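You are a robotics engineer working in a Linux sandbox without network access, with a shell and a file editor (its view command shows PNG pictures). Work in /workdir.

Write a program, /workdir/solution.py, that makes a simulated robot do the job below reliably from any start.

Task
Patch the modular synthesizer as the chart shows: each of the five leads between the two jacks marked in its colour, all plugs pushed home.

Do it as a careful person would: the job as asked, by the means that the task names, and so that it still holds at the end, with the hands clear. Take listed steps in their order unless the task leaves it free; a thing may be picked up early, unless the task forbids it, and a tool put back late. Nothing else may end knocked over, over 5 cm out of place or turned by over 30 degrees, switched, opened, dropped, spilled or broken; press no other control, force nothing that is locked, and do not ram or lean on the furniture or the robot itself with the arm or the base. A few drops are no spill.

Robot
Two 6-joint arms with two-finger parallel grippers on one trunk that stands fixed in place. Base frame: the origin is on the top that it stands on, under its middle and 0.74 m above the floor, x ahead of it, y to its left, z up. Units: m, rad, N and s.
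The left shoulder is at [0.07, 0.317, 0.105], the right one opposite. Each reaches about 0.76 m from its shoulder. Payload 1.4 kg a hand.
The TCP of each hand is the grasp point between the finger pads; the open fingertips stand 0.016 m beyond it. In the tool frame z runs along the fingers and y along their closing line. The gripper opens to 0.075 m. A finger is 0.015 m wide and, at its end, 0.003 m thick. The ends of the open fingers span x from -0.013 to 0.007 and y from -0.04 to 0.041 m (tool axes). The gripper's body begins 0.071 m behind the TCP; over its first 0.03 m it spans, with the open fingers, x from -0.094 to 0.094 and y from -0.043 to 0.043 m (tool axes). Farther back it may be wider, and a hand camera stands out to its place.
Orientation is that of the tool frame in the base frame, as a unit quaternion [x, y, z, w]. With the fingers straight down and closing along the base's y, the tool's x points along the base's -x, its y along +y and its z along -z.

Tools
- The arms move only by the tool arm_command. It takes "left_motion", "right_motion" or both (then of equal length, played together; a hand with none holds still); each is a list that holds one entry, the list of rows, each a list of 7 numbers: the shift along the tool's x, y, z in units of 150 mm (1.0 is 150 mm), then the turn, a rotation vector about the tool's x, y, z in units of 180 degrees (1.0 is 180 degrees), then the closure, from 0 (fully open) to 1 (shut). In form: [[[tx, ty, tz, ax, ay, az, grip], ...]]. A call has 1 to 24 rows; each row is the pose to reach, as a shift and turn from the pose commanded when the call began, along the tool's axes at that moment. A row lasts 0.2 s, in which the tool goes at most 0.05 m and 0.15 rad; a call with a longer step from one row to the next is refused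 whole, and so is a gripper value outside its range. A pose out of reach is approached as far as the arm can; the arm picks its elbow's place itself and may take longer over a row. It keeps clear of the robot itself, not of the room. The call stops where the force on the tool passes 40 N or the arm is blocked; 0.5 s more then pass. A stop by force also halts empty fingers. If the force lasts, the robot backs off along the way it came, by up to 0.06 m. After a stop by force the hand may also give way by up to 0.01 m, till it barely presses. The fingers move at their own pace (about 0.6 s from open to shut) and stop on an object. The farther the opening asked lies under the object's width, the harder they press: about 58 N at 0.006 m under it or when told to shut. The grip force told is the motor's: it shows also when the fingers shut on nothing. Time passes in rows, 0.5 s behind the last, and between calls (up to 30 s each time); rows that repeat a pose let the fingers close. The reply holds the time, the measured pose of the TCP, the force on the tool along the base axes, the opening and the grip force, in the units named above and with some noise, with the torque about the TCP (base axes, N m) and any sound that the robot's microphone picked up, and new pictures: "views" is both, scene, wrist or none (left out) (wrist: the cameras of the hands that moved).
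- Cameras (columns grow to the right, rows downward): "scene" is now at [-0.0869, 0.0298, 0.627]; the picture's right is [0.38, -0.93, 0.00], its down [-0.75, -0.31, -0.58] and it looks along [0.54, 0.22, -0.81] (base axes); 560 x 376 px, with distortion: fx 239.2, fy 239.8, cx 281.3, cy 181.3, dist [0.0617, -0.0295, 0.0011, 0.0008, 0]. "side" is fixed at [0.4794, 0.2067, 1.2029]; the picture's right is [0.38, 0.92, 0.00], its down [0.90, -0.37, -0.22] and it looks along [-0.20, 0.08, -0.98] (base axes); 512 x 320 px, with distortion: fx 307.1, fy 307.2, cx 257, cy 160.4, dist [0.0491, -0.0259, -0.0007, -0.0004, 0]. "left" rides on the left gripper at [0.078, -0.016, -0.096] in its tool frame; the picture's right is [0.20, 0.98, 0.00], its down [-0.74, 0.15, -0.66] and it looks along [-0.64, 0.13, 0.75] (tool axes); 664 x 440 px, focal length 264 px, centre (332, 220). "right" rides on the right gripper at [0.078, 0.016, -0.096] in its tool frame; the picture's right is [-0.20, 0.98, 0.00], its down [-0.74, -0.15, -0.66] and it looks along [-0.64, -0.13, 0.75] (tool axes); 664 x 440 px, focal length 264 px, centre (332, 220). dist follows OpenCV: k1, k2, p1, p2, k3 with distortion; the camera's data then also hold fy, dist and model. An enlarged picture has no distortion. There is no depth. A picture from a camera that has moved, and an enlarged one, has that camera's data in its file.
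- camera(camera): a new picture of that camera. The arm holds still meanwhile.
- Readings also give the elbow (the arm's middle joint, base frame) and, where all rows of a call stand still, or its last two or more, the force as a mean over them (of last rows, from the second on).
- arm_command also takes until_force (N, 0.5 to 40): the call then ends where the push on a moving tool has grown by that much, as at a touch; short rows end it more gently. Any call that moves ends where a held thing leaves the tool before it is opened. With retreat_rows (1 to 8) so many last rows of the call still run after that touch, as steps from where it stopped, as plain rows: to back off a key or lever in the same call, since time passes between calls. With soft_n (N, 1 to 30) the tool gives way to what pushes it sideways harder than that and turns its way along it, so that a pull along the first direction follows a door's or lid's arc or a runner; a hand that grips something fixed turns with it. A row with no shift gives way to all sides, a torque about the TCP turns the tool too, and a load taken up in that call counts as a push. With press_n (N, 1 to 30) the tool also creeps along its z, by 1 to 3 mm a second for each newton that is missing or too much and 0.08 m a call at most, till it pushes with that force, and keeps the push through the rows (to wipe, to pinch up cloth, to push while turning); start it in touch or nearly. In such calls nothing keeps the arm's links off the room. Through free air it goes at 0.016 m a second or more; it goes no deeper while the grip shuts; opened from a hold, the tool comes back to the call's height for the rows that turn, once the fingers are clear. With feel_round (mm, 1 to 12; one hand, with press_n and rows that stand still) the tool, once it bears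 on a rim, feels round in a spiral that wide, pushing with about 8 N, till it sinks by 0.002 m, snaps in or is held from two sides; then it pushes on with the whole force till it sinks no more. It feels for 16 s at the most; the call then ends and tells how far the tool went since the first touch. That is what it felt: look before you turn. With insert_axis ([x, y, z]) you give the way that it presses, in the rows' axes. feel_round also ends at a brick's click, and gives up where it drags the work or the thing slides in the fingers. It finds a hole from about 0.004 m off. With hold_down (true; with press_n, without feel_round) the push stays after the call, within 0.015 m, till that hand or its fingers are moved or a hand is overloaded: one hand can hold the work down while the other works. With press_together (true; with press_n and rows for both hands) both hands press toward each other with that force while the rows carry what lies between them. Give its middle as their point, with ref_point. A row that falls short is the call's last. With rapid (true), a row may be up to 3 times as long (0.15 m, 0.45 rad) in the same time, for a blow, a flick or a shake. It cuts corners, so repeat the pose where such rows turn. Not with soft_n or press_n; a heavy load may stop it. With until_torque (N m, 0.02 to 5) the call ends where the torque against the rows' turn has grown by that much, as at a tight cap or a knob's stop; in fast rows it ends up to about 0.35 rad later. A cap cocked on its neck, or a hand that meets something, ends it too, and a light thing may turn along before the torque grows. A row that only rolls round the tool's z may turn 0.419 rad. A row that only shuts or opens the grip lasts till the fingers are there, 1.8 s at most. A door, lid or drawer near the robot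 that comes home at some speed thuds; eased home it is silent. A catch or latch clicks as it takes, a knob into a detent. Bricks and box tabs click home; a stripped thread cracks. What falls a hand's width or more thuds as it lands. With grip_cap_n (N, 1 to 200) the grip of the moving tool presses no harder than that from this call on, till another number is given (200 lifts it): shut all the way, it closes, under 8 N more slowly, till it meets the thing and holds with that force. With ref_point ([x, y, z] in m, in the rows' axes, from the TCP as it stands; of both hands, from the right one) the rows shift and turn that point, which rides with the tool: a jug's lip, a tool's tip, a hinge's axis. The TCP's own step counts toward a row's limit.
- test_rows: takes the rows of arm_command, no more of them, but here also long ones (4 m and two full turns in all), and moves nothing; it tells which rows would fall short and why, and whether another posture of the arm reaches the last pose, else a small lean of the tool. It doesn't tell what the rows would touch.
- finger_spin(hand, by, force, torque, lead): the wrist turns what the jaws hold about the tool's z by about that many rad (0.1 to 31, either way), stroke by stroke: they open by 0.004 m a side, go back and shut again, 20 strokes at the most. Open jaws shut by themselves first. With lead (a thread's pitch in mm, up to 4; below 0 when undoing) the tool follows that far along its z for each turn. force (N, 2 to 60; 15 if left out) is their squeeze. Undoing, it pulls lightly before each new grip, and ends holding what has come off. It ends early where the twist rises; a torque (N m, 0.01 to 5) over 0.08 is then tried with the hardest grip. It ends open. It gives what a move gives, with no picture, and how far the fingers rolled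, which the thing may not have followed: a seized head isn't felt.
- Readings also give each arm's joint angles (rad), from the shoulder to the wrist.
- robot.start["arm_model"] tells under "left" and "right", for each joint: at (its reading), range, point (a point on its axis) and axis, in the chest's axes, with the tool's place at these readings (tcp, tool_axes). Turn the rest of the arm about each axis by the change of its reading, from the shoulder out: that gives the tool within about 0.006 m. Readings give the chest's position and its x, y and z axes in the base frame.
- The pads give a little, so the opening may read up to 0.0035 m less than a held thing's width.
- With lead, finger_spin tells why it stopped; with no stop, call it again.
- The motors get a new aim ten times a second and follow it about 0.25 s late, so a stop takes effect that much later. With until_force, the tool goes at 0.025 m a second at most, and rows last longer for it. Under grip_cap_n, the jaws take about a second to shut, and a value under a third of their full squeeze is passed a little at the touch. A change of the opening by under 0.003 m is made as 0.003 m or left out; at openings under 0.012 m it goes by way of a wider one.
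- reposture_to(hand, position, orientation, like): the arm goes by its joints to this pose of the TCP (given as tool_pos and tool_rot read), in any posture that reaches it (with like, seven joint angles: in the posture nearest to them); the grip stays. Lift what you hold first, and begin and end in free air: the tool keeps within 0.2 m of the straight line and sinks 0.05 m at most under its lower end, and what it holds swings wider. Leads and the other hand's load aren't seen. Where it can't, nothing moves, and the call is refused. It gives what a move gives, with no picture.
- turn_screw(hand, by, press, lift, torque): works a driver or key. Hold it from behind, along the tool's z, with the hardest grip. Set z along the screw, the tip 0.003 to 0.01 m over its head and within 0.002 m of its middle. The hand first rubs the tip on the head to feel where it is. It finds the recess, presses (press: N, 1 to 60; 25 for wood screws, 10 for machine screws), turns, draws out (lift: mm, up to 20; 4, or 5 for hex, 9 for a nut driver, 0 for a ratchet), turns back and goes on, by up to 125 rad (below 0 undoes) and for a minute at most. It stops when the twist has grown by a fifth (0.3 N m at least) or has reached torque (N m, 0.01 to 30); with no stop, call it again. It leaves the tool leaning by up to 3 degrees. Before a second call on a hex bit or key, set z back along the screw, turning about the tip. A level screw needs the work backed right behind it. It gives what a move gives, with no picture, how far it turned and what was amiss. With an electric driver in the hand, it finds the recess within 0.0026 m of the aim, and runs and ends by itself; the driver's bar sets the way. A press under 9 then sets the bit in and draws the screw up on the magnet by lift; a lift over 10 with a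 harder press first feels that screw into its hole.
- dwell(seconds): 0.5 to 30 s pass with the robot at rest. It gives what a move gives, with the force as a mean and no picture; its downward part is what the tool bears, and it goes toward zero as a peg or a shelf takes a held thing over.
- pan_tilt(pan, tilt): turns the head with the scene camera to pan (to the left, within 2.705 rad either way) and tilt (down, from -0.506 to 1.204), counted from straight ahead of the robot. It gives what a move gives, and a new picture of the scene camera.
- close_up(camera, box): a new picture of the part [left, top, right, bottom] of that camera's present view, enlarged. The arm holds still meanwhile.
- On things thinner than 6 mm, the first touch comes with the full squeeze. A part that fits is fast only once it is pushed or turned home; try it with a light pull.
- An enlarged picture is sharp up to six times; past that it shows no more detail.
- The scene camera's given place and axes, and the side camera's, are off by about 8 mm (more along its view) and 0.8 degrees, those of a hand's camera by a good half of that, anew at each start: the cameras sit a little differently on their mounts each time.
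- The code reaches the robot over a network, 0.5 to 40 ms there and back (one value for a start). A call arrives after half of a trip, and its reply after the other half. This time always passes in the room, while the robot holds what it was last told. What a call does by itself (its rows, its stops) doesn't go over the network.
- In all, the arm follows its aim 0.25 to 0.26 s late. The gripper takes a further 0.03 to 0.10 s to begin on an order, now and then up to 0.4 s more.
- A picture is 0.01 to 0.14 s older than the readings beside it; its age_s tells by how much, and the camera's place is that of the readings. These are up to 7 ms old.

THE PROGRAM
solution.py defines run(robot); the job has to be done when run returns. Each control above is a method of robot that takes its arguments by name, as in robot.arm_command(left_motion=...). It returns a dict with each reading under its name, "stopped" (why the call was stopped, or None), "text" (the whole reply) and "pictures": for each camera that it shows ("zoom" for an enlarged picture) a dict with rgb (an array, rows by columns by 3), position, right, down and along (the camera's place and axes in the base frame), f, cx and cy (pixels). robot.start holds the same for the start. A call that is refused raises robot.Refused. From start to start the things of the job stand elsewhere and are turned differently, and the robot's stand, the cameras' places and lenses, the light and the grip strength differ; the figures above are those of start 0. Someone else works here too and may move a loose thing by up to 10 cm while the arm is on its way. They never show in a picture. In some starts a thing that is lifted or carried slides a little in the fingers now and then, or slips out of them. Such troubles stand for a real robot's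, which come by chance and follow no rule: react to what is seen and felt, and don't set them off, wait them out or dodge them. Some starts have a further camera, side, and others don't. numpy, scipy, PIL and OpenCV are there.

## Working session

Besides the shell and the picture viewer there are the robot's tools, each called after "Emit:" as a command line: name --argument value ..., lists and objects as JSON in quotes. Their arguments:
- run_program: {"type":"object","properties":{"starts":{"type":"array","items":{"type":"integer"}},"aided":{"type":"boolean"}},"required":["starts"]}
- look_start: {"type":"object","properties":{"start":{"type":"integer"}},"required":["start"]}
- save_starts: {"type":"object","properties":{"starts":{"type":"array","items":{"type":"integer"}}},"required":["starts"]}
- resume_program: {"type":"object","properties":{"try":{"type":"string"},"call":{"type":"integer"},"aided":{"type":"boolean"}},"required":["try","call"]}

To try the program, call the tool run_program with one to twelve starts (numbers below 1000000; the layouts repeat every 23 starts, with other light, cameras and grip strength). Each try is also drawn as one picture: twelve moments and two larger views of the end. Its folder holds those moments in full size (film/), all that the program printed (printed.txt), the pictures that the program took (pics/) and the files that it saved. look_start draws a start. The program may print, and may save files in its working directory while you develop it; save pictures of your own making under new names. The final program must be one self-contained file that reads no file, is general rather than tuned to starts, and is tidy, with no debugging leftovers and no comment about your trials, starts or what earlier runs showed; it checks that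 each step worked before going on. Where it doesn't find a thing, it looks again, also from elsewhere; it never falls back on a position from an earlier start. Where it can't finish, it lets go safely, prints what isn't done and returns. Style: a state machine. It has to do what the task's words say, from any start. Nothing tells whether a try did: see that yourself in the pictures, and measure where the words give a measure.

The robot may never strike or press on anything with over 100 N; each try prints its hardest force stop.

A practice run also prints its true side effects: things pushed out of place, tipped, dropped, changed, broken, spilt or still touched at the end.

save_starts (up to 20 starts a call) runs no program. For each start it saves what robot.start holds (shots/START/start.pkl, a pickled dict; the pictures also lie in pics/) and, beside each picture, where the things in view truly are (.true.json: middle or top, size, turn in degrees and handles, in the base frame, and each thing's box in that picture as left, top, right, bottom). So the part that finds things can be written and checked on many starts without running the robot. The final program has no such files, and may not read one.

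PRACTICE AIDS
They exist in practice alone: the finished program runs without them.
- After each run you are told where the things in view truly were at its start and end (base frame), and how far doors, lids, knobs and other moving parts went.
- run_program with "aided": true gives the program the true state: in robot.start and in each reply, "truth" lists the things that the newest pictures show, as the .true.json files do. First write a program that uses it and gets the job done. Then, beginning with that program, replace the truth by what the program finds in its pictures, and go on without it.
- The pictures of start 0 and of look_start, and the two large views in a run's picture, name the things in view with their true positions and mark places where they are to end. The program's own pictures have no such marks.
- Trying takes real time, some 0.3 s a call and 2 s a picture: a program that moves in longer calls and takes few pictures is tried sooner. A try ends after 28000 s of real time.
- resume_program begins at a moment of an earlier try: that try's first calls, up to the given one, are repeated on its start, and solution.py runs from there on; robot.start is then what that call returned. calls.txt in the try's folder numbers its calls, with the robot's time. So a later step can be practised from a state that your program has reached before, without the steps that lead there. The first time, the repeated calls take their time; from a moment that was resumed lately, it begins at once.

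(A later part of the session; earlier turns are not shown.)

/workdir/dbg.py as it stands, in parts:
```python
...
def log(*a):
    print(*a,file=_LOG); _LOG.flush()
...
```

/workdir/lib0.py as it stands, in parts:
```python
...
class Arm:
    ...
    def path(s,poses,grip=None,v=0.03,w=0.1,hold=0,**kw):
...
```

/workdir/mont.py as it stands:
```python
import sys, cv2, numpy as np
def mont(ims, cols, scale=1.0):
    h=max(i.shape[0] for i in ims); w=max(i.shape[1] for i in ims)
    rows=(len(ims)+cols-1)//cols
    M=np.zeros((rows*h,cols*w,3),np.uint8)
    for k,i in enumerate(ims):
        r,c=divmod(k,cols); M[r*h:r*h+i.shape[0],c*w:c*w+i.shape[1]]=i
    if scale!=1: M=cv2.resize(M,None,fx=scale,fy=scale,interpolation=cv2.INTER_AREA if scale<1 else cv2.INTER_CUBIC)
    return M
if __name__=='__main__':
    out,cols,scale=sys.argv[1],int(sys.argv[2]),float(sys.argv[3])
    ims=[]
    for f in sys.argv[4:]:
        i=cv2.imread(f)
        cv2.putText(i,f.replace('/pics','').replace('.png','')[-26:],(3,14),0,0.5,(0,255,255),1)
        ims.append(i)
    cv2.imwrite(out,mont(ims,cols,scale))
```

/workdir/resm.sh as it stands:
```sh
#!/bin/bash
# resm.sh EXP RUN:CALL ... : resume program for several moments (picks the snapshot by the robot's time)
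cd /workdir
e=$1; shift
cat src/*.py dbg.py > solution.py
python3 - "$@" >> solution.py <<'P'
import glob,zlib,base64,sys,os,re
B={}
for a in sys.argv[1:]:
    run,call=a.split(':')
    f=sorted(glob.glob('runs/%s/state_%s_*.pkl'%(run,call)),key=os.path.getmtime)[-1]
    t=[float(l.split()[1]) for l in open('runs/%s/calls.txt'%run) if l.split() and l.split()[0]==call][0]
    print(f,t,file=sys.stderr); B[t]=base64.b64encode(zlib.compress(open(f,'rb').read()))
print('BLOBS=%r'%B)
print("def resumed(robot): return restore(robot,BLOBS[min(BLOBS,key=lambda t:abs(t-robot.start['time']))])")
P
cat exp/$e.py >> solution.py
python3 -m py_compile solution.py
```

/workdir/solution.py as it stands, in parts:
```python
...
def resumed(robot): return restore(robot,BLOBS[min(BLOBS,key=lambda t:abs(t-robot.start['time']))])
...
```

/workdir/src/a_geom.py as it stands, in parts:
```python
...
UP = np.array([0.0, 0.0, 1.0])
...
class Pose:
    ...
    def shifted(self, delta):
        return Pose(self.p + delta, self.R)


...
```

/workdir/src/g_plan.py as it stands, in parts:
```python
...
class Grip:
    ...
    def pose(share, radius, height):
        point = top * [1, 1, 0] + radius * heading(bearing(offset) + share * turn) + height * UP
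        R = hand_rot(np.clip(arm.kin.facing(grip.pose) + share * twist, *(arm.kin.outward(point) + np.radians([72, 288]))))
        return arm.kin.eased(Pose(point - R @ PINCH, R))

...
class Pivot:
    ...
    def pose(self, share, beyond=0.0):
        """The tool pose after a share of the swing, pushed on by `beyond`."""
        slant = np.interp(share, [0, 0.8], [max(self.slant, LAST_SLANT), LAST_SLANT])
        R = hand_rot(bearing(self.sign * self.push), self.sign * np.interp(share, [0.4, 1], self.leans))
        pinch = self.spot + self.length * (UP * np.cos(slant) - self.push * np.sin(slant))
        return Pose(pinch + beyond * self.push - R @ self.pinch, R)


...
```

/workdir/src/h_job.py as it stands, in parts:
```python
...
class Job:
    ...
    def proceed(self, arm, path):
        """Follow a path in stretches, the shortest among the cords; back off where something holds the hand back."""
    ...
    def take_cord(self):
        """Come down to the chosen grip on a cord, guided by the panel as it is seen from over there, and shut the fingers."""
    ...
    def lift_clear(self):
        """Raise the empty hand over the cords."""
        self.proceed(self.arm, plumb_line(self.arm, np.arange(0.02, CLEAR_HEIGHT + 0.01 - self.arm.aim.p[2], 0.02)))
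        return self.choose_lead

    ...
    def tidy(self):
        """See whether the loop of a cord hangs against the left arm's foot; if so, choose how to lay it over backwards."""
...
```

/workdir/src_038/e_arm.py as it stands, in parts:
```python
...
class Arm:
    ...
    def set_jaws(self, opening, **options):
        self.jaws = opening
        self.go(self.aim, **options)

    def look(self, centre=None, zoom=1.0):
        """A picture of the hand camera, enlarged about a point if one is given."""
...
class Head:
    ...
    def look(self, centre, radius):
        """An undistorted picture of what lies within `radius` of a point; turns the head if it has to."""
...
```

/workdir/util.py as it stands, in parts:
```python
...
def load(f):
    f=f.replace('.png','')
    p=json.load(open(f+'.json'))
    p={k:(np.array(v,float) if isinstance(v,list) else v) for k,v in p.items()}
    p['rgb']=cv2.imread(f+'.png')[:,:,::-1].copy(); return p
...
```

View /workdir/runs/041_start41/film.png

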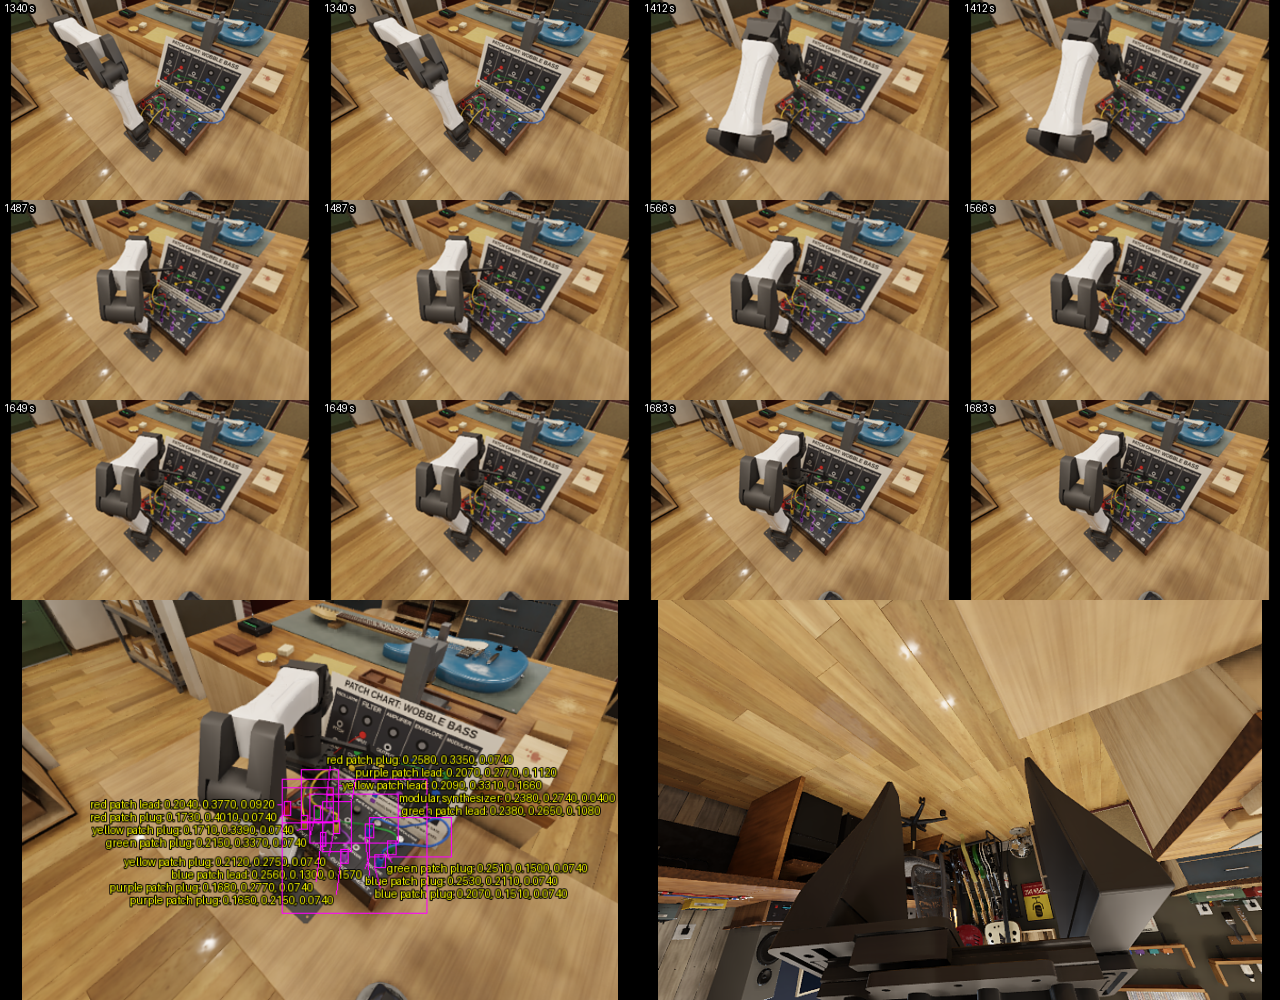

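```bash
cd /workdir && sed -n '/^== haul/,/^== shed red call 1450/p' runs/041_start41/log.txt | cut -c1-170 | head -100; cd runs/041_start41/pics; python3 /workdir/mont.py /workdir/v/a.png 3 0.9 1454_left.png 1505_zoom.png 1523_zoom.png 1537_zoom.png 1558_zoom.png 1574_zoom.png
```

```text
== haul red call 1369 t1392
      route 28 gap 0.038 top 0.28
    l T t1409.2 p [0.254 0.285 0.276] z [ 0.53  0.01 -0.85] f-116 err [0.8 0.  0.7] F [ 0.8 -1.2  1.3] o 0.0328 0.0
    l T t1410.1 p [0.234 0.309 0.274] z [ 0.56  0.06 -0.82] f-121 err [-0.   1.2  0.5] F [-0.1  0.7 -2.5] o 0.0328 0.0
    l T t1410.8 p [0.224 0.319 0.275] z [ 0.58  0.09 -0.81] f-124 err [-0.7  1.1  1.7] F [ 1.2 -1.9  3.3] o 0.0328 0.1
    l T t1411.8 p [0.215 0.329 0.273] z [ 0.59  0.12 -0.8 ] f-128 err [0.1 1.8 0.6] F [ 1.4 -2.8 -2.2] o 0.0328 0.0
    l T t1412.7 p [0.205 0.338 0.272] z [ 0.6   0.15 -0.78] f-132 err [0.4 1.4 1.2] F [-0.1 -3.1 -3.6] o 0.0328 0.1
    l T t1413.5 p [0.194 0.346 0.272] z [ 0.61  0.19 -0.77] f-136 err [-0.2  1.7  1.4] F [ 1.6 -1.1  3.2] o 0.0328 0.0
    l T t1414.2 p [0.185 0.353 0.27 ] z [ 0.62  0.22 -0.76] f-141 err [0.1 0.6 0.5] F [0.5 0.3 2.6] o 0.0328 0.1
    l T t1415.0 p [0.175 0.36  0.269] z [ 0.62  0.26 -0.74] f-147 err [-0.   0.7  0.1] F [-0.2 -0.5  1.5] o 0.0328 0.0
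    l T t1415.8 p [0.165 0.367 0.268] z [ 0.62  0.3  -0.73] f-153 err [-0.5  1.4  0.3] F [-1.2  1.3  2.5] o 0.0328 0.1
    l T t1416.7 p [0.157 0.374 0.268] z [ 0.62  0.34 -0.71] f-159 err [-0.1  1.8 -0.2] F [-2.2  1.8  0.5] o 0.0328 0.1
    l T t1417.7 p [0.147 0.379 0.268] z [ 0.61  0.38 -0.7 ] f-165 err [-0.6  1.9  0.2] F [ 0.4 -0.1  2.8] o 0.0328 0.0
    l T t1419.0 p [0.128 0.396 0.248] z [ 0.54  0.42 -0.73] f179 err [ 0.8 -0.2  1.1] F [-1.4  0.   1. ] o 0.0328 0.0
    l T t1419.8 p [0.129 0.401 0.222] z [ 0.5   0.33 -0.8 ] f-176 err [ 0.4  0.1 -0.8] F [ 1.3 -0.6 -1.6] o 0.0328 0.0
    l T t1420.6 p [0.129 0.402 0.2  ] z [ 0.45  0.25 -0.85] f-172 err [-0.5  0.1  0.1] F [1.5 0.9 2.1] o 0.0328 0.1
    l T t1421.3 p [0.129 0.401 0.179] z [ 0.4   0.15 -0.9 ] f-169 err [-0.2  0.9  0.7] F [ 1.6 -1.6 -1.6] o 0.0328 0.2
    l T t1422.1 p [0.126 0.397 0.159] z [ 0.35  0.06 -0.94] f-167 err [-0.6  0.8  1.8] F [-0.7  1.1  2.5] o 0.0328 0.1
    l T t1422.8 p [0.122 0.389 0.139] z [ 0.3  -0.04 -0.95] f-165 err [-0.7  0.4  1.5] F [0.7 1.  2.5] o 0.0328 0.1
      pic call 1387 camera left ('r', [0.259, 0.335, 0.074], 0) ('r', [0.173, 0.401, 0.074], 0)
      panel [0.2012 0.2752 0.0598] [ 2.1  1.6 -5. ] 6
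    l  t1425.7 p [0.126 0.382 0.097] z [ 0.16 -0.21 -0.96] f-166 err [ 0.  -0.   1.8] F [ 0.  -0.5  1. ] o 0.0328 0.1
    l  t1426.4 p [0.126 0.382 0.096] z [ 0.16 -0.21 -0.96] f-166 err [ 0.8 -0.1  1.9] F [ 0.1 -0.4 -0.1] o 0.0328 0.0
    l  t1427.5 p [0.128 0.379 0.074] z [ 0.16 -0.21 -0.96] f-166 err [-0.9  0.9  1.1] F [-0.2  1.7  1.3] o 0.0328 0.0
    l  t1428.9 p [0.128 0.378 0.074] z [ 0.16 -0.2  -0.96] f-166 err [-0.6 -0.   0.5] F [ 0.6 -0.6  1.3] o 0.0027 53.2
    l  t1430.1 p [0.129 0.378 0.074] z [ 0.17 -0.21 -0.96] f-166 err [-0.3 -0.5  0.5] F [-0.2 -0.3  0.9] o 0.004 6.3
    l T t1431.1 p [0.126 0.378 0.082] z [ 0.21 -0.24 -0.95] f-163 err [-1.2 -2.4 -1.2] F [ 1.3 -2.9 -2. ] o 0.004 5.9
    l T t1431.8 p [0.128 0.38  0.09 ] z [ 0.16 -0.2  -0.97] f-163 err [-1.1  0.5 -1.9] F [-1.4  1.1 -1.6] o 0.004 6.5
    l T t1432.5 p [0.128 0.38  0.099] z [ 0.11 -0.16 -0.98] f-163 err [-2.3  2.2 -2.5] F [-1.3  0.  -1.8] o 0.004 6.8
    l T t1433.3 p [0.131 0.379 0.11 ] z [ 0.09 -0.11 -0.99] f-163 err [-0.7  2.3 -1.3] F [-3.4 -0.5 -2.7] o 0.004 5.9
    l T t1434.0 p [0.133 0.378 0.12 ] z [ 0.07 -0.07 -1.  ] f-163 err [-0.6  2.1 -0.9] F [-2.1  2.  -0.8] o 0.004 6.8
    l T t1434.8 p [0.134 0.376 0.13 ] z [ 0.05 -0.02 -1.  ] f-163 err [-0.1  1.4 -1.1] F [-1.5  1.3 -1.9] o 0.004 6.4
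    l T t1435.5 p [0.136 0.375 0.139] z [ 0.05  0.03 -1.  ] f-163 err [-0.2  1.6 -1.5] F [ 0.   1.8 -1.5] o 0.004 7.0
    l T t1436.2 p [0.138 0.376 0.15 ] z [ 0.1   0.08 -0.99] f-163 err [ 0.2  1.6 -1. ] F [ 0.1 -0.3 -2.5] o 0.004 5.6
    l T t1437.0 p [0.138 0.375 0.16 ] z [ 0.16  0.12 -0.98] f-163 err [-0.   1.1 -1. ] F [0.2 0.6 2.5] o 0.004 5.9
    l T t1437.7 p [0.137 0.374 0.17 ] z [ 0.22  0.16 -0.96] f-163 err [-0.7  0.6 -2. ] F [1.6 0.3 0.9] o 0.004 6.4
    l T t1438.5 p [0.135 0.371 0.179] z [ 0.28  0.19 -0.94] f-164 err [-2.  -1.5 -3.8] F [ 0.6 -1.6 -3.5] o 0.004 6.6
    l T t1439.5 p [0.132 0.362 0.181] z [ 0.31  0.22 -0.92] f-156 err [-1.6 -1.1 -1.8] F [-0.3  1.7  0.7] o 0.004 6.0
    l T t1440.4 p [0.131 0.354 0.182] z [ 0.35  0.25 -0.9 ] f-147 err [-1.2 -0.7 -1.4] F [ 0.  -0.6 -0.9] o 0.004 6.1
    l T t1441.4 p [0.13  0.346 0.182] z [ 0.38  0.27 -0.88] f-138 err [-0.8 -0.3 -0.6] F [ 1.1 -1.6 -1.3] o 0.004 6.0
    l T t1442.5 p [0.13  0.339 0.182] z [ 0.41  0.3  -0.86] f-129 err [-0.8  0.1 -0.5] F [ 0.   2.1 -0.9] o 0.004 5.7
    l T t1443.7 p [0.131 0.333 0.182] z [ 0.44  0.33 -0.84] f-119 err [-0.1  0.8 -0.6] F [ 0.1 -0.4 -2.5] o 0.004 6.1
    l T t1444.6 p [0.132 0.326 0.183] z [ 0.47  0.34 -0.81] f-110 err [ 0.   0.7 -0.2] F [-0.4  0.5  0.2] o 0.004 6.3
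    l T t1445.5 p [0.138 0.32  0.182] z [ 0.48  0.32 -0.82] f-103 err [ 0.2  2.3 -0.3] F [-0.4  0.8  0.8] o 0.004 6.7
    l T t1446.3 p [0.144 0.313 0.183] z [ 0.5   0.28 -0.82] f-97 err [-0.   2.6  0.6] F [-0.6  1.3 -1.8] o 0.004 6.4
    l T t1447.0 p [0.15  0.306 0.183] z [ 0.5   0.25 -0.83] f-92 err [-0.4  3.   0.8] F [0.9 1.  1. ] o 0.004 6.4
    l T t1447.8 p [0.156 0.3   0.184] z [ 0.51  0.22 -0.83] f-87 err [-0.1  3.8  1.5] F [0.2 0.7 0.2] o 0.004 6.6
    l T t1448.5 p [0.161 0.295 0.183] z [ 0.52  0.19 -0.84] f-82 err [0.2 4.6 0.5] F [0.2 0.2 0.6] o 0.004 6.6
    l T t1449.3 p [0.165 0.288 0.182] z [ 0.51  0.16 -0.84] f-78 err [-0.4  3.1 -1.3] F [ 0.4  1.1 -0.7] o 0.004 6.3
    l T t1450.3 p [0.172 0.29  0.183] z [ 0.48  0.15 -0.86] f-76 err [-1.1  1.8 -1.7] F [0.  1.8 0.6] o 0.004 6.5
    l T t1451.0 p [0.18  0.292 0.183] z [ 0.44  0.14 -0.89] f-75 err [-1.   0.2 -2.4] F [-0.8  1.8  1. ] o 0.004 6.0
    l T t1452.1 p [0.187 0.296 0.185] z [ 0.4   0.14 -0.91] f-73 err [-1.3  1.  -1.5] F [ 0.3 -1.5 -1.3] o 0.004 6.1
    l T t1452.8 p [0.195 0.299 0.184] z [ 0.36  0.12 -0.92] f-72 err [-2.1  0.2 -1.6] F [-1.2  1.2 -0.1] o 0.004 6.9
    l T t1453.5 p [0.202 0.303 0.183] z [ 0.32  0.11 -0.94] f-70 err [-3.   0.2 -2.1] F [-0.6  0.9 -0.9] o 0.004 6.6
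    l T t1454.4 p [0.212 0.308 0.182] z [ 0.28  0.1  -0.95] f-68 err [-2.   0.1 -1.6] F [-2.   1.7 -1.9] o 0.004 6.4
    l T t1455.1 p [0.214 0.318 0.182] z [ 0.27  0.11 -0.96] f-65 err [-1.5 -0.2 -0.9] F [ 0.3 -2.2 -1. ] o 0.004 6.5
    l T t1456.0 p [0.214 0.328 0.183] z [ 0.26  0.13 -0.96] f-61 err [-1.6 -0.3  0. ] F [ 0.5 -2.3  0. ] o 0.004 6.2
    l T t1456.7 p [0.214 0.339 0.182] z [ 0.24  0.13 -0.96] f-57 err [-1.7 -0.1 -1.2] F [ 0.1 -1.6 -1.2] o 0.004 5.6
    l T t1457.4 p [0.214 0.35  0.182] z [ 0.22  0.15 -0.96] f-53 err [-1.6 -0.6 -1.5] F [-0.1 -1.8 -0.5] o 0.004 6.2
    l T t1458.2 p [0.211 0.36  0.182] z [ 0.2   0.15 -0.97] f-49 err [-2.9 -1.2 -1.3] F [ 0.  -1.3  0.2] o 0.004 6.3
    l T t1458.9 p [0.218 0.363 0.177] z [ 0.16  0.11 -0.98] f-49 err [-1.8 -2.2 -1.7] F [-1.5  1.7  0.7] o 0.004 7.0
    l T t1459.7 p [0.223 0.367 0.171] z [ 0.12  0.08 -0.99] f-48 err [-1.9 -2.3 -3. ] F [-1.  -0.6 -1.6] o 0.004 6.3
    l T t1460.4 p [0.228 0.37  0.165] z [ 0.07  0.05 -1.  ] f-48 err [-3.  -2.8 -2.9] F [ 0.8 -0.3  0.9] o 0.004 6.5
    l T t1461.1 p [0.232 0.374 0.159] z [ 0.03  0.02 -1.  ] f-48 err [-4.6 -2.7 -2.7] F [-2.6 -2.3 -1.5] o 0.004 6.2
    l T t1462.1 p [0.235 0.376 0.143] z [-0.   -0.01 -1.  ] f-48 err [-1.6 -0.3  1. ] F [-0.5 -2.  -2.1] o 0.004 6.5
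    l  t1463.0 p [0.236 0.377 0.143] z [ 0. -0. -1.] f-48 err [-0.9  0.1  1.1] F [-0.3 -0.2  0.3] o 0.024 0.0
== lift_clear red call 1432 t1463
    l T t1463.8 p [0.232 0.374 0.161] z [ 0.02  0.02 -1.  ] f-48 err [-4.2 -2.1 -1.5] F [-1.1 -1.2 -1.7] o 0.024 0.3
    l T t1464.5 p [0.231 0.374 0.178] z [ 0.1   0.07 -0.99] f-48 err [-5.2 -2.1 -3.7] F [-0.7 -1.5 -3.4] o 0.024 0.0
    l T t1465.2 p [0.228 0.372 0.194] z [ 0.16  0.12 -0.98] f-48 err [-9.  -4.6 -7.8] F [-0.8 -0.3 -3.4] o 0.0243 0.9
    l T t1466.6 p [0.236 0.378 0.144] z [ 0.  0. -1.] f-48 err [-0.   1.1  1.5] F [0.  1.5 1.8] o 0.024 0.0
      settle
HITCH SNAG
      pic call 1438 close_up scene ('r', [0.259, 0.335, 0.074], 0) ('r', [0.173, 0.401, 0.074], 0)
== shed red call 1438 t1467
    l T t1468.1 p [0.226 0.387 0.14 ] z [-0.05  0.06 -1.  ] f-47 err [-0.4 -0.7  0.3] F [1.5 0.3 2.7] o 0.024 0.2
    l T t1468.9 p [0.216 0.395 0.138] z [-0.11  0.12 -0.99] f-47 err [-1.3 -3.4 -0. ] F [-0.2 -1.   0.2] o 0.024 0.0
    l T t1469.6 p [0.205 0.404 0.135] z [-0.17  0.18 -0.97] f-47 err [-2.3 -5.2 -1.1] F [-0.2 -0.3  1.1] o 0.024 0.0
    l T t1470.5 p [0.194 0.408 0.135] z [-0.21  0.21 -0.95] f-48 err [ -3.8 -11.7  -1.2] F [ 0.5 -3.9  1.8] o 0.0243 1.1
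    l T t1471.9 p [0.225 0.388 0.142] z [-0.05  0.06 -1.  ] f-47 err [-1.4 -0.3  1.6] F [3.  0.3 2.2] o 0.024 0.3
      settle
HITCH SNAG
== shed red call 1444 t1473
    l T t1473.4 p [0.239 0.376 0.139] z [ 0.01  0.01 -1.  ] f-47 err [ 0.3 -0.  -0. ] F [-1.8  1.4 -1.3] o 0.024 0.0
    l T t1474.1 p [0.251 0.364 0.138] z [ 0.06 -0.05 -1.  ] f-47 err [-0.9  0.6 -0.4] F [0.5 2.7 3.8] o 0.024 0.2
    l T t1474.8 p [0.26  0.352 0.136] z [ 0.11 -0.11 -0.99] f-47 err [-3.7  0.9 -1.9] F [0.4 1.4 2.1] o 0.024 1.0
    l T t1475.6 p [0.264 0.346 0.135] z [ 0.14 -0.14 -0.98] f-47 err [-9.8  6.9 -4.1] F [-3.4  5.4  2.1] o 0.024 0.3
    l T t1476.9 p [0.237 0.373 0.138] z [ 0.01 -0.01 -1.  ] f-47 err [-2.1 -2.4 -1.1] F [ 1.7 -0.7  1.2] o 0.024 0.5
      settle
HITCH SNAG
== shed red call 1450 t1478
```

View /workdir/v/a.png

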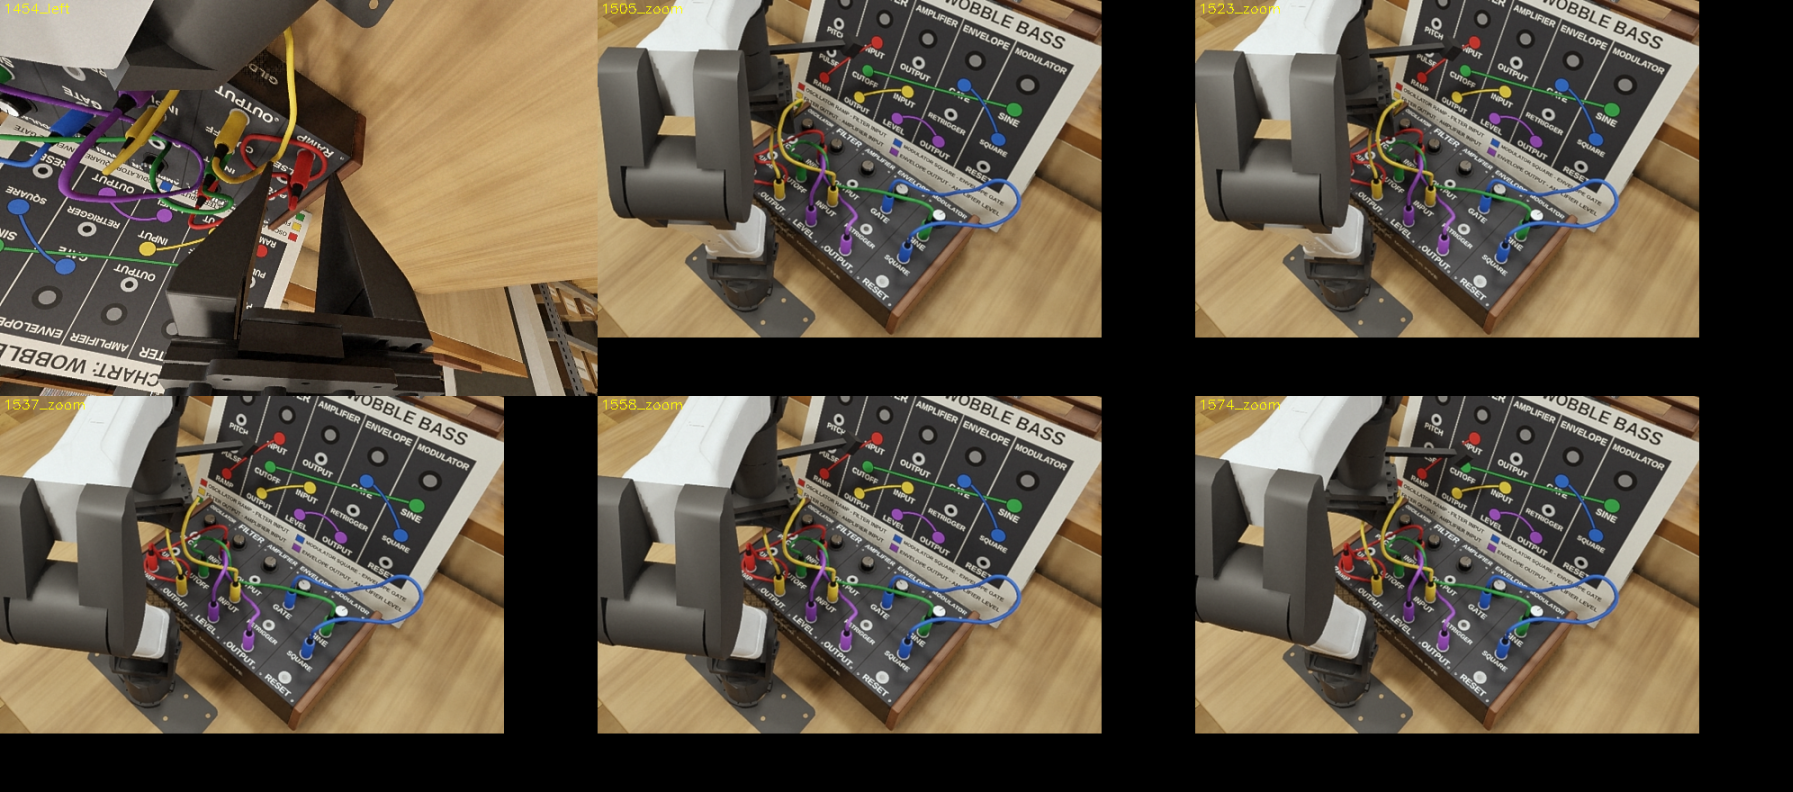

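```bash
cd /workdir && python3 - <<'E'
import cv2,numpy as np
ims=[]
for n in ('1505','1537','1574','1595'):
    im=cv2.imread('runs/041_start41/pics/%s_zoom.png'%n); c=im[10:230,110:330]; 
    c=(255*(c/255.)**0.6).astype(np.uint8)
    ims.append(cv2.resize(c,None,fx=3,fy=3,interpolation=cv2.INTER_CUBIC))
cv2.imwrite('v/a.png',np.vstack([np.hstack(ims[:2]),np.hstack(ims[2:])]))
E
ls runs/041_start41/film
```

```text
00_1340s.png
01_1340s.png
02_1412s.png
03_1412s.png
04_1487s.png
05_1487s.png
06_1566s.png
07_1566s.png
08_1649s.png
09_1649s.png
10_1683s.png
11_1683s.png
```

View /workdir/v/a.png

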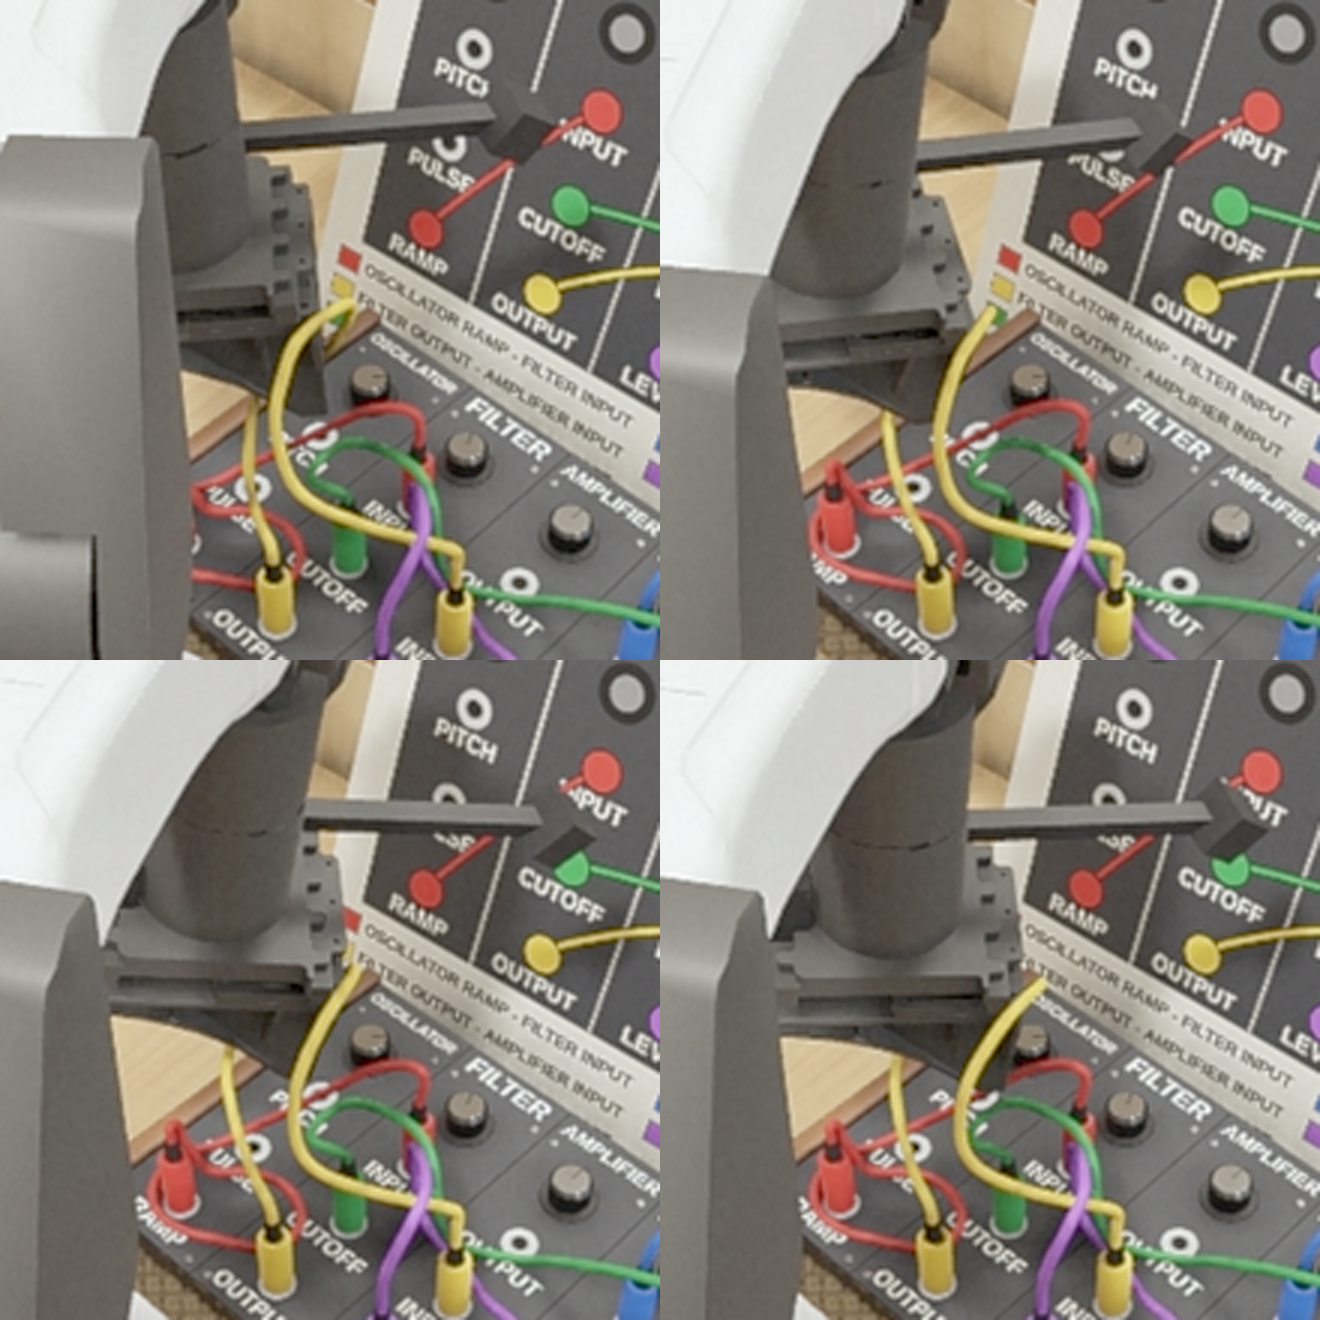

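```bash
cd /workdir && python3 - <<'E'
import pickle
c=pickle.load(open('runs/041_start41/cords_1369.pkl','rb'))
open('exp/_cords41.py','w').write('CORDS=%r\n'%{k:v.round(4).tolist() for k,v in c.items()})
E
cat exp/_cords41.py - > exp/haul2.py <<'E'
def run(robot):
    job,state=resumed(robot); L=job.left; _LIMIT[0]=10**5
    job.trace_cords=lambda d:{k:np.array(v) for k,v in CORDS.items()}
    def pics():
        L.look(); job.head.look(L.pose.p+0.02*UP,0.13)
    job.tidy(); L.jaws=job.grip.opening
    job.room.may_hook=lambda a,p:False
    job.take_cord(); L.set_jaws(0.0,grip_cap_n=3); pics()
    off=L.aim.p-job.grip.pose.p; path=[p.shifted(off*0.8**k) for k,p in enumerate(job.haul_way)]
    for k in range(0,len(path),10):
        job.proceed(L,path[k:k+10]); pics()
    del job.room.may_hook
    L.set_jaws(0.008,grip_cap_n=200); pics()
    try: job.lift_clear()
    except Hitch: log('SNAG')
    pics()
    L.set_jaws(0.075); pics()
    try: job.lift_clear()
    except Hitch: log('SNAG')
    pics()
E
./resm.sh haul2 038_start41:1315
```

```text
runs/038_start41/state_1315_finish.pkl 1340.4
```

Emit:
resume_program --try "038_start41" --call 1315 --aided true

```text
start 41: the program ran to its end; ended at 1383 s after 46 calls; force stops 0; side effects: ms yellow lead is still touched; picture: runs/042_start41/film.png
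truly, at the start (base frame, m): red patch lead middle [0.323, 0.813, 0.003]; red patch plug middle [0.295, 0.691, 0.007], turned 160.0 degrees; red patch plug middle [0.258, 0.706, 0.007], turned 160.0 degrees; yellow patch lead middle [0.28, -0.253, 0.003]; yellow patch plug middle [0.265, -0.129, 0.007], turned -1.0 degrees; yellow patch plug middle [0.305, -0.131, 0.007], turned 74.0 degrees; green patch lead middle [0.417, 0.816, 0.003]; green patch plug middle [0.395, 0.693, 0.007], turned 163.0 degrees; green patch plug middle [0.358, 0.706, 0.007], turned 163.0 degrees; blue patch lead middle [0.324, -0.151, 0.003]; blue patch plug middle [0.332, -0.027, 0.007], turned -23.0 degrees; blue patch plug middle [0.365, -0.049, 0.007], turned -34.0 degrees; purple patch lead middle [0.444, -0.219, 0.003]; purple patch plug middle [0.417, -0.097, 0.007], turned 5.0 degrees; purple patch plug middle [0.457, -0.095, 0.007], turned 5.0 degrees; maple block middle [0.66, 0.01, 0.135], turned 90.0 degrees
truly, at the end (base frame, m): red patch lead middle [0.203, 0.38, 0.09]; red patch plug middle [0.259, 0.335, 0.074], turned 90.0 degrees; red patch plug middle [0.173, 0.401, 0.074], turned -117.0 degrees; yellow patch lead middle [0.185, 0.321, 0.186]; yellow patch plug middle [0.212, 0.275, 0.074], turned -81.0 degrees; yellow patch plug middle [0.171, 0.339, 0.074], turned 119.0 degrees; green patch lead middle [0.238, 0.265, 0.108]; green patch plug middle [0.215, 0.337, 0.074], turned 64.0 degrees; green patch plug middle [0.251, 0.149, 0.074], turned 21.0 degrees; blue patch lead middle [0.256, 0.131, 0.158]; blue patch plug middle [0.253, 0.211, 0.074], turned -91.0 degrees; blue patch plug middle [0.207, 0.151, 0.074], turned 113.0 degrees; purple patch lead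 middle [0.207, 0.277, 0.112]; purple patch plug middle [0.168, 0.277, 0.074], turned -129.0 degrees; purple patch plug middle [0.165, 0.215, 0.074], turned -82.0 degrees; modular synthesizer middle [0.238, 0.274, 0.04], turned -92.0 degrees
```

```bash
cd /workdir; tail -32 runs/042_start41/log.txt | grep -v "pic call" | cut -c1-150; cd runs/042_start41/pics; ls | grep -v json | tr '\n' ' '; python3 - <<'E'
import cv2,numpy as np,glob
L=sorted(glob.glob('*_left.png'))[1:]; Z=sorted(glob.glob('*_zoom.png'))
g=lambda f,s:cv2.resize((255*(cv2.imread(f)/255.)**0.7).astype(np.uint8),s)
ims=[np.vstack([g(a,(498,330)),g(b,(498,330))]) for a,b in zip(L,Z)]
while len(ims)%4: ims.append(0*ims[0])
cv2.imwrite('/workdir/v/a.png',np.vstack([np.hstack(ims[k:k+4]) for k in range(0,8,4)]))
E
```

```text
    l T t1366.1 p [0.137 0.319 0.182] z [ 0.48  0.31 -0.82] f-103 err [-0.7  1.2 -0.6] F [ 0.3 -0.6  0. ] o 0.004 6.1
    l T t1367.1 p [0.15  0.306 0.182] z [ 0.51  0.26 -0.82] f-92 err [-0.8  3.   0. ] F [ 0.   1.  -1.6] o 0.004 6.1
    l T t1369.3 p [0.204 0.304 0.183] z [ 0.33  0.11 -0.94] f-70 err [-1.5  1.  -2.2] F [-0.7  1.9 -1.1] o 0.004 5.6
    l T t1370.5 p [0.214 0.317 0.183] z [ 0.27  0.12 -0.96] f-64 err [-1.7 -0.8 -0.4] F [-0.2 -2.6 -0.8] o 0.004 6.5
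    l T t1372.7 p [0.232 0.373 0.16 ] z [ 0.03  0.01 -1.  ] f-48 err [-5.1 -3.4 -2.2] F [ 0.2 -0.4  1. ] o 0.004 6.5
    l T t1373.4 p [0.235 0.376 0.143] z [ 0. -0. -1.] f-48 err [-1.8 -0.7  1.2] F [ 1.  -1.   2.2] o 0.004 6.6
    l  t1374.8 p [0.234 0.375 0.143] z [-0.   -0.01 -1.  ] f-48 err [-2.6 -1.5  0.7] F [-1.  -0.2  0.9] o 0.0085 0.8
    l T t1375.6 p [0.23  0.371 0.16 ] z [ 0.02  0.01 -1.  ] f-48 err [-6.5 -5.5 -2.4] F [-1.9 -0.8 -3.3] o 0.0083 0.8
    l T t1376.3 p [0.23  0.371 0.179] z [ 0.1   0.07 -0.99] f-48 err [-7.  -5.7 -3.4] F [-1.5 -1.2 -2. ] o 0.0083 1.1
    l T t1377.1 p [0.223 0.368 0.193] z [ 0.14  0.11 -0.98] f-48 err [-13.4  -8.7  -9. ] F [-0.5 -3.9 -7. ] o 0.0085 1.6
    l T t1378.4 p [0.236 0.377 0.144] z [ 0.  0. -1.] f-48 err [-0.3  0.3  1.9] F [-0.8  0.6  1.1] o 0.0083 0.1
      settle
SNAG
    l  t1380.4 p [0.236 0.377 0.144] z [ 0.01 -0.   -1.  ] f-48 err [0.  0.1 0.2] F [-0.8 -0.4  0.2] o 0.0745 0.0
    l T t1381.2 p [0.236 0.376 0.162] z [ 0.04  0.03 -1.  ] f-48 err [-0.2 -0.3 -1.6] F [-0.6  0.3 -1.6] o 0.0745 0.3
    l T t1382.0 p [0.235 0.375 0.182] z [ 0.12  0.09 -0.99] f-48 err [-1.7 -1.9 -2. ] F [-1.1 -0.1 -2.6] o 0.0747 0.2
    l T t1382.7 p [0.228 0.372 0.197] z [ 0.16  0.13 -0.98] f-48 err [-8.5 -4.8 -6.6] F [ 1.6 -1.1 -0.6] o 0.0747 0.7
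1381_zoom.png 1386_left.png 1392_left.png 1393_zoom.png 1396_left.png 1397_zoom.png 1400_left.png 1401_zoom.png 1404_left.png 1405_zoom.png 1408_left.png 1409_zoom.png 1411_left.png 1412_zoom.png 1418_left.png 1419_zoom.png 1421_left.png 1422_zoom.png 1426_left.png 1427_zoom.png 
```

View /workdir/v/a.png

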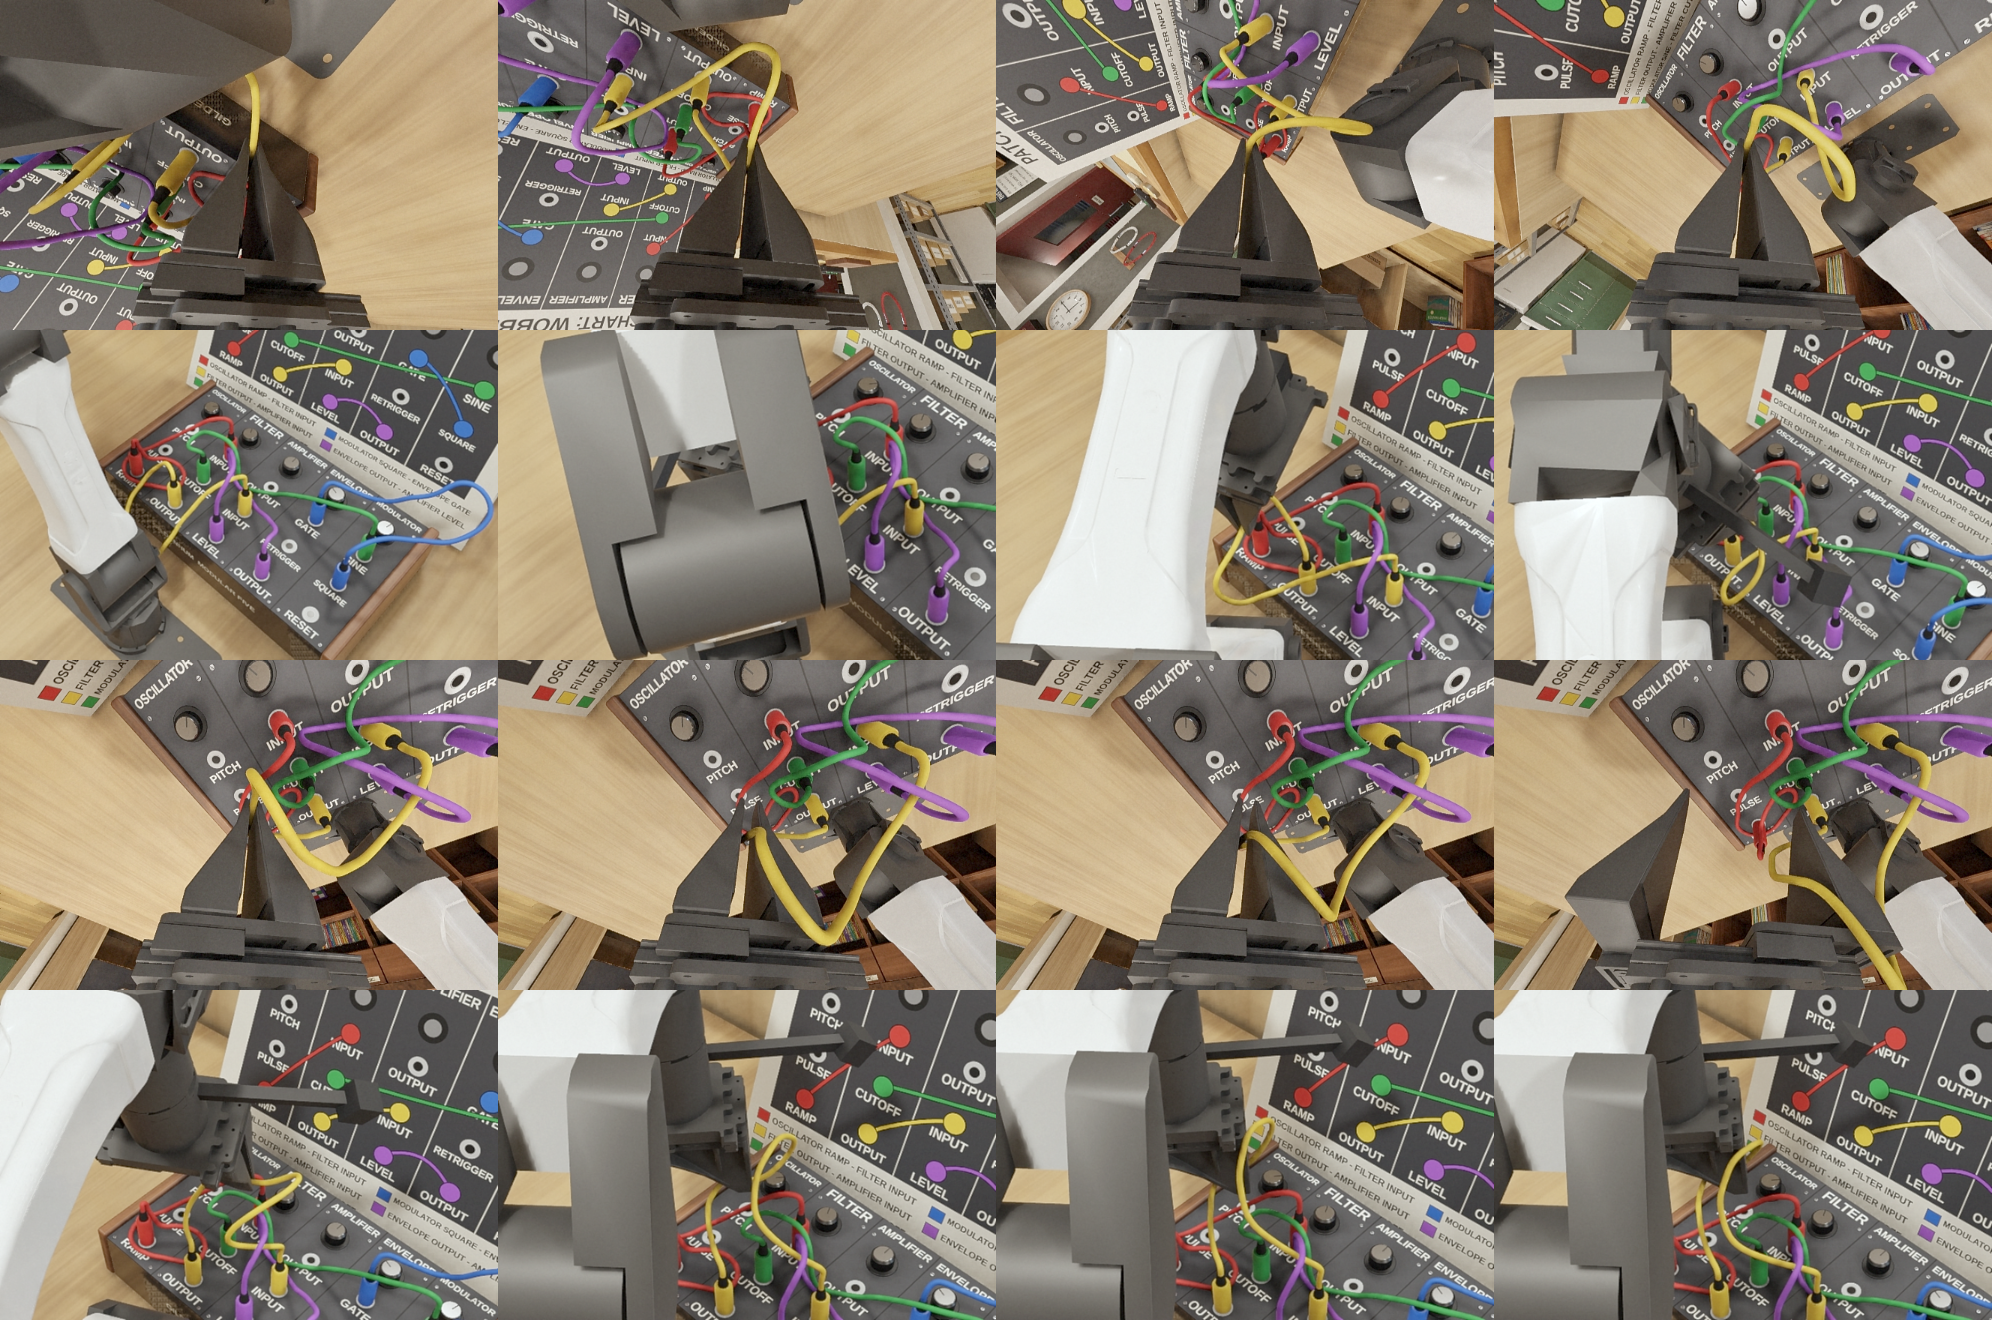

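```bash
cd /workdir/runs/042_start41/pics; python3 - <<'E'
import cv2,numpy as np,glob
ims=[]
for n in ('1408','1411','1418','1421','1426'):
    im=cv2.imread(n+'_left.png'); c=im[130:400,290:560]
    ims.append(cv2.resize((255*(c/255.)**0.6).astype(np.uint8),None,fx=2.4,fy=2.4,interpolation=cv2.INTER_CUBIC))
im=cv2.imread('1427_zoom.png'); c=im[40:310,140:410]; ims.append(cv2.resize((255*(c/255.)**0.6).astype(np.uint8),None,fx=2.4,fy=2.4,interpolation=cv2.INTER_CUBIC))
cv2.imwrite('/workdir/v/a.png',np.vstack([np.hstack(ims[:3]),np.hstack(ims[3:])]))
E
```

```text
(no output)
```

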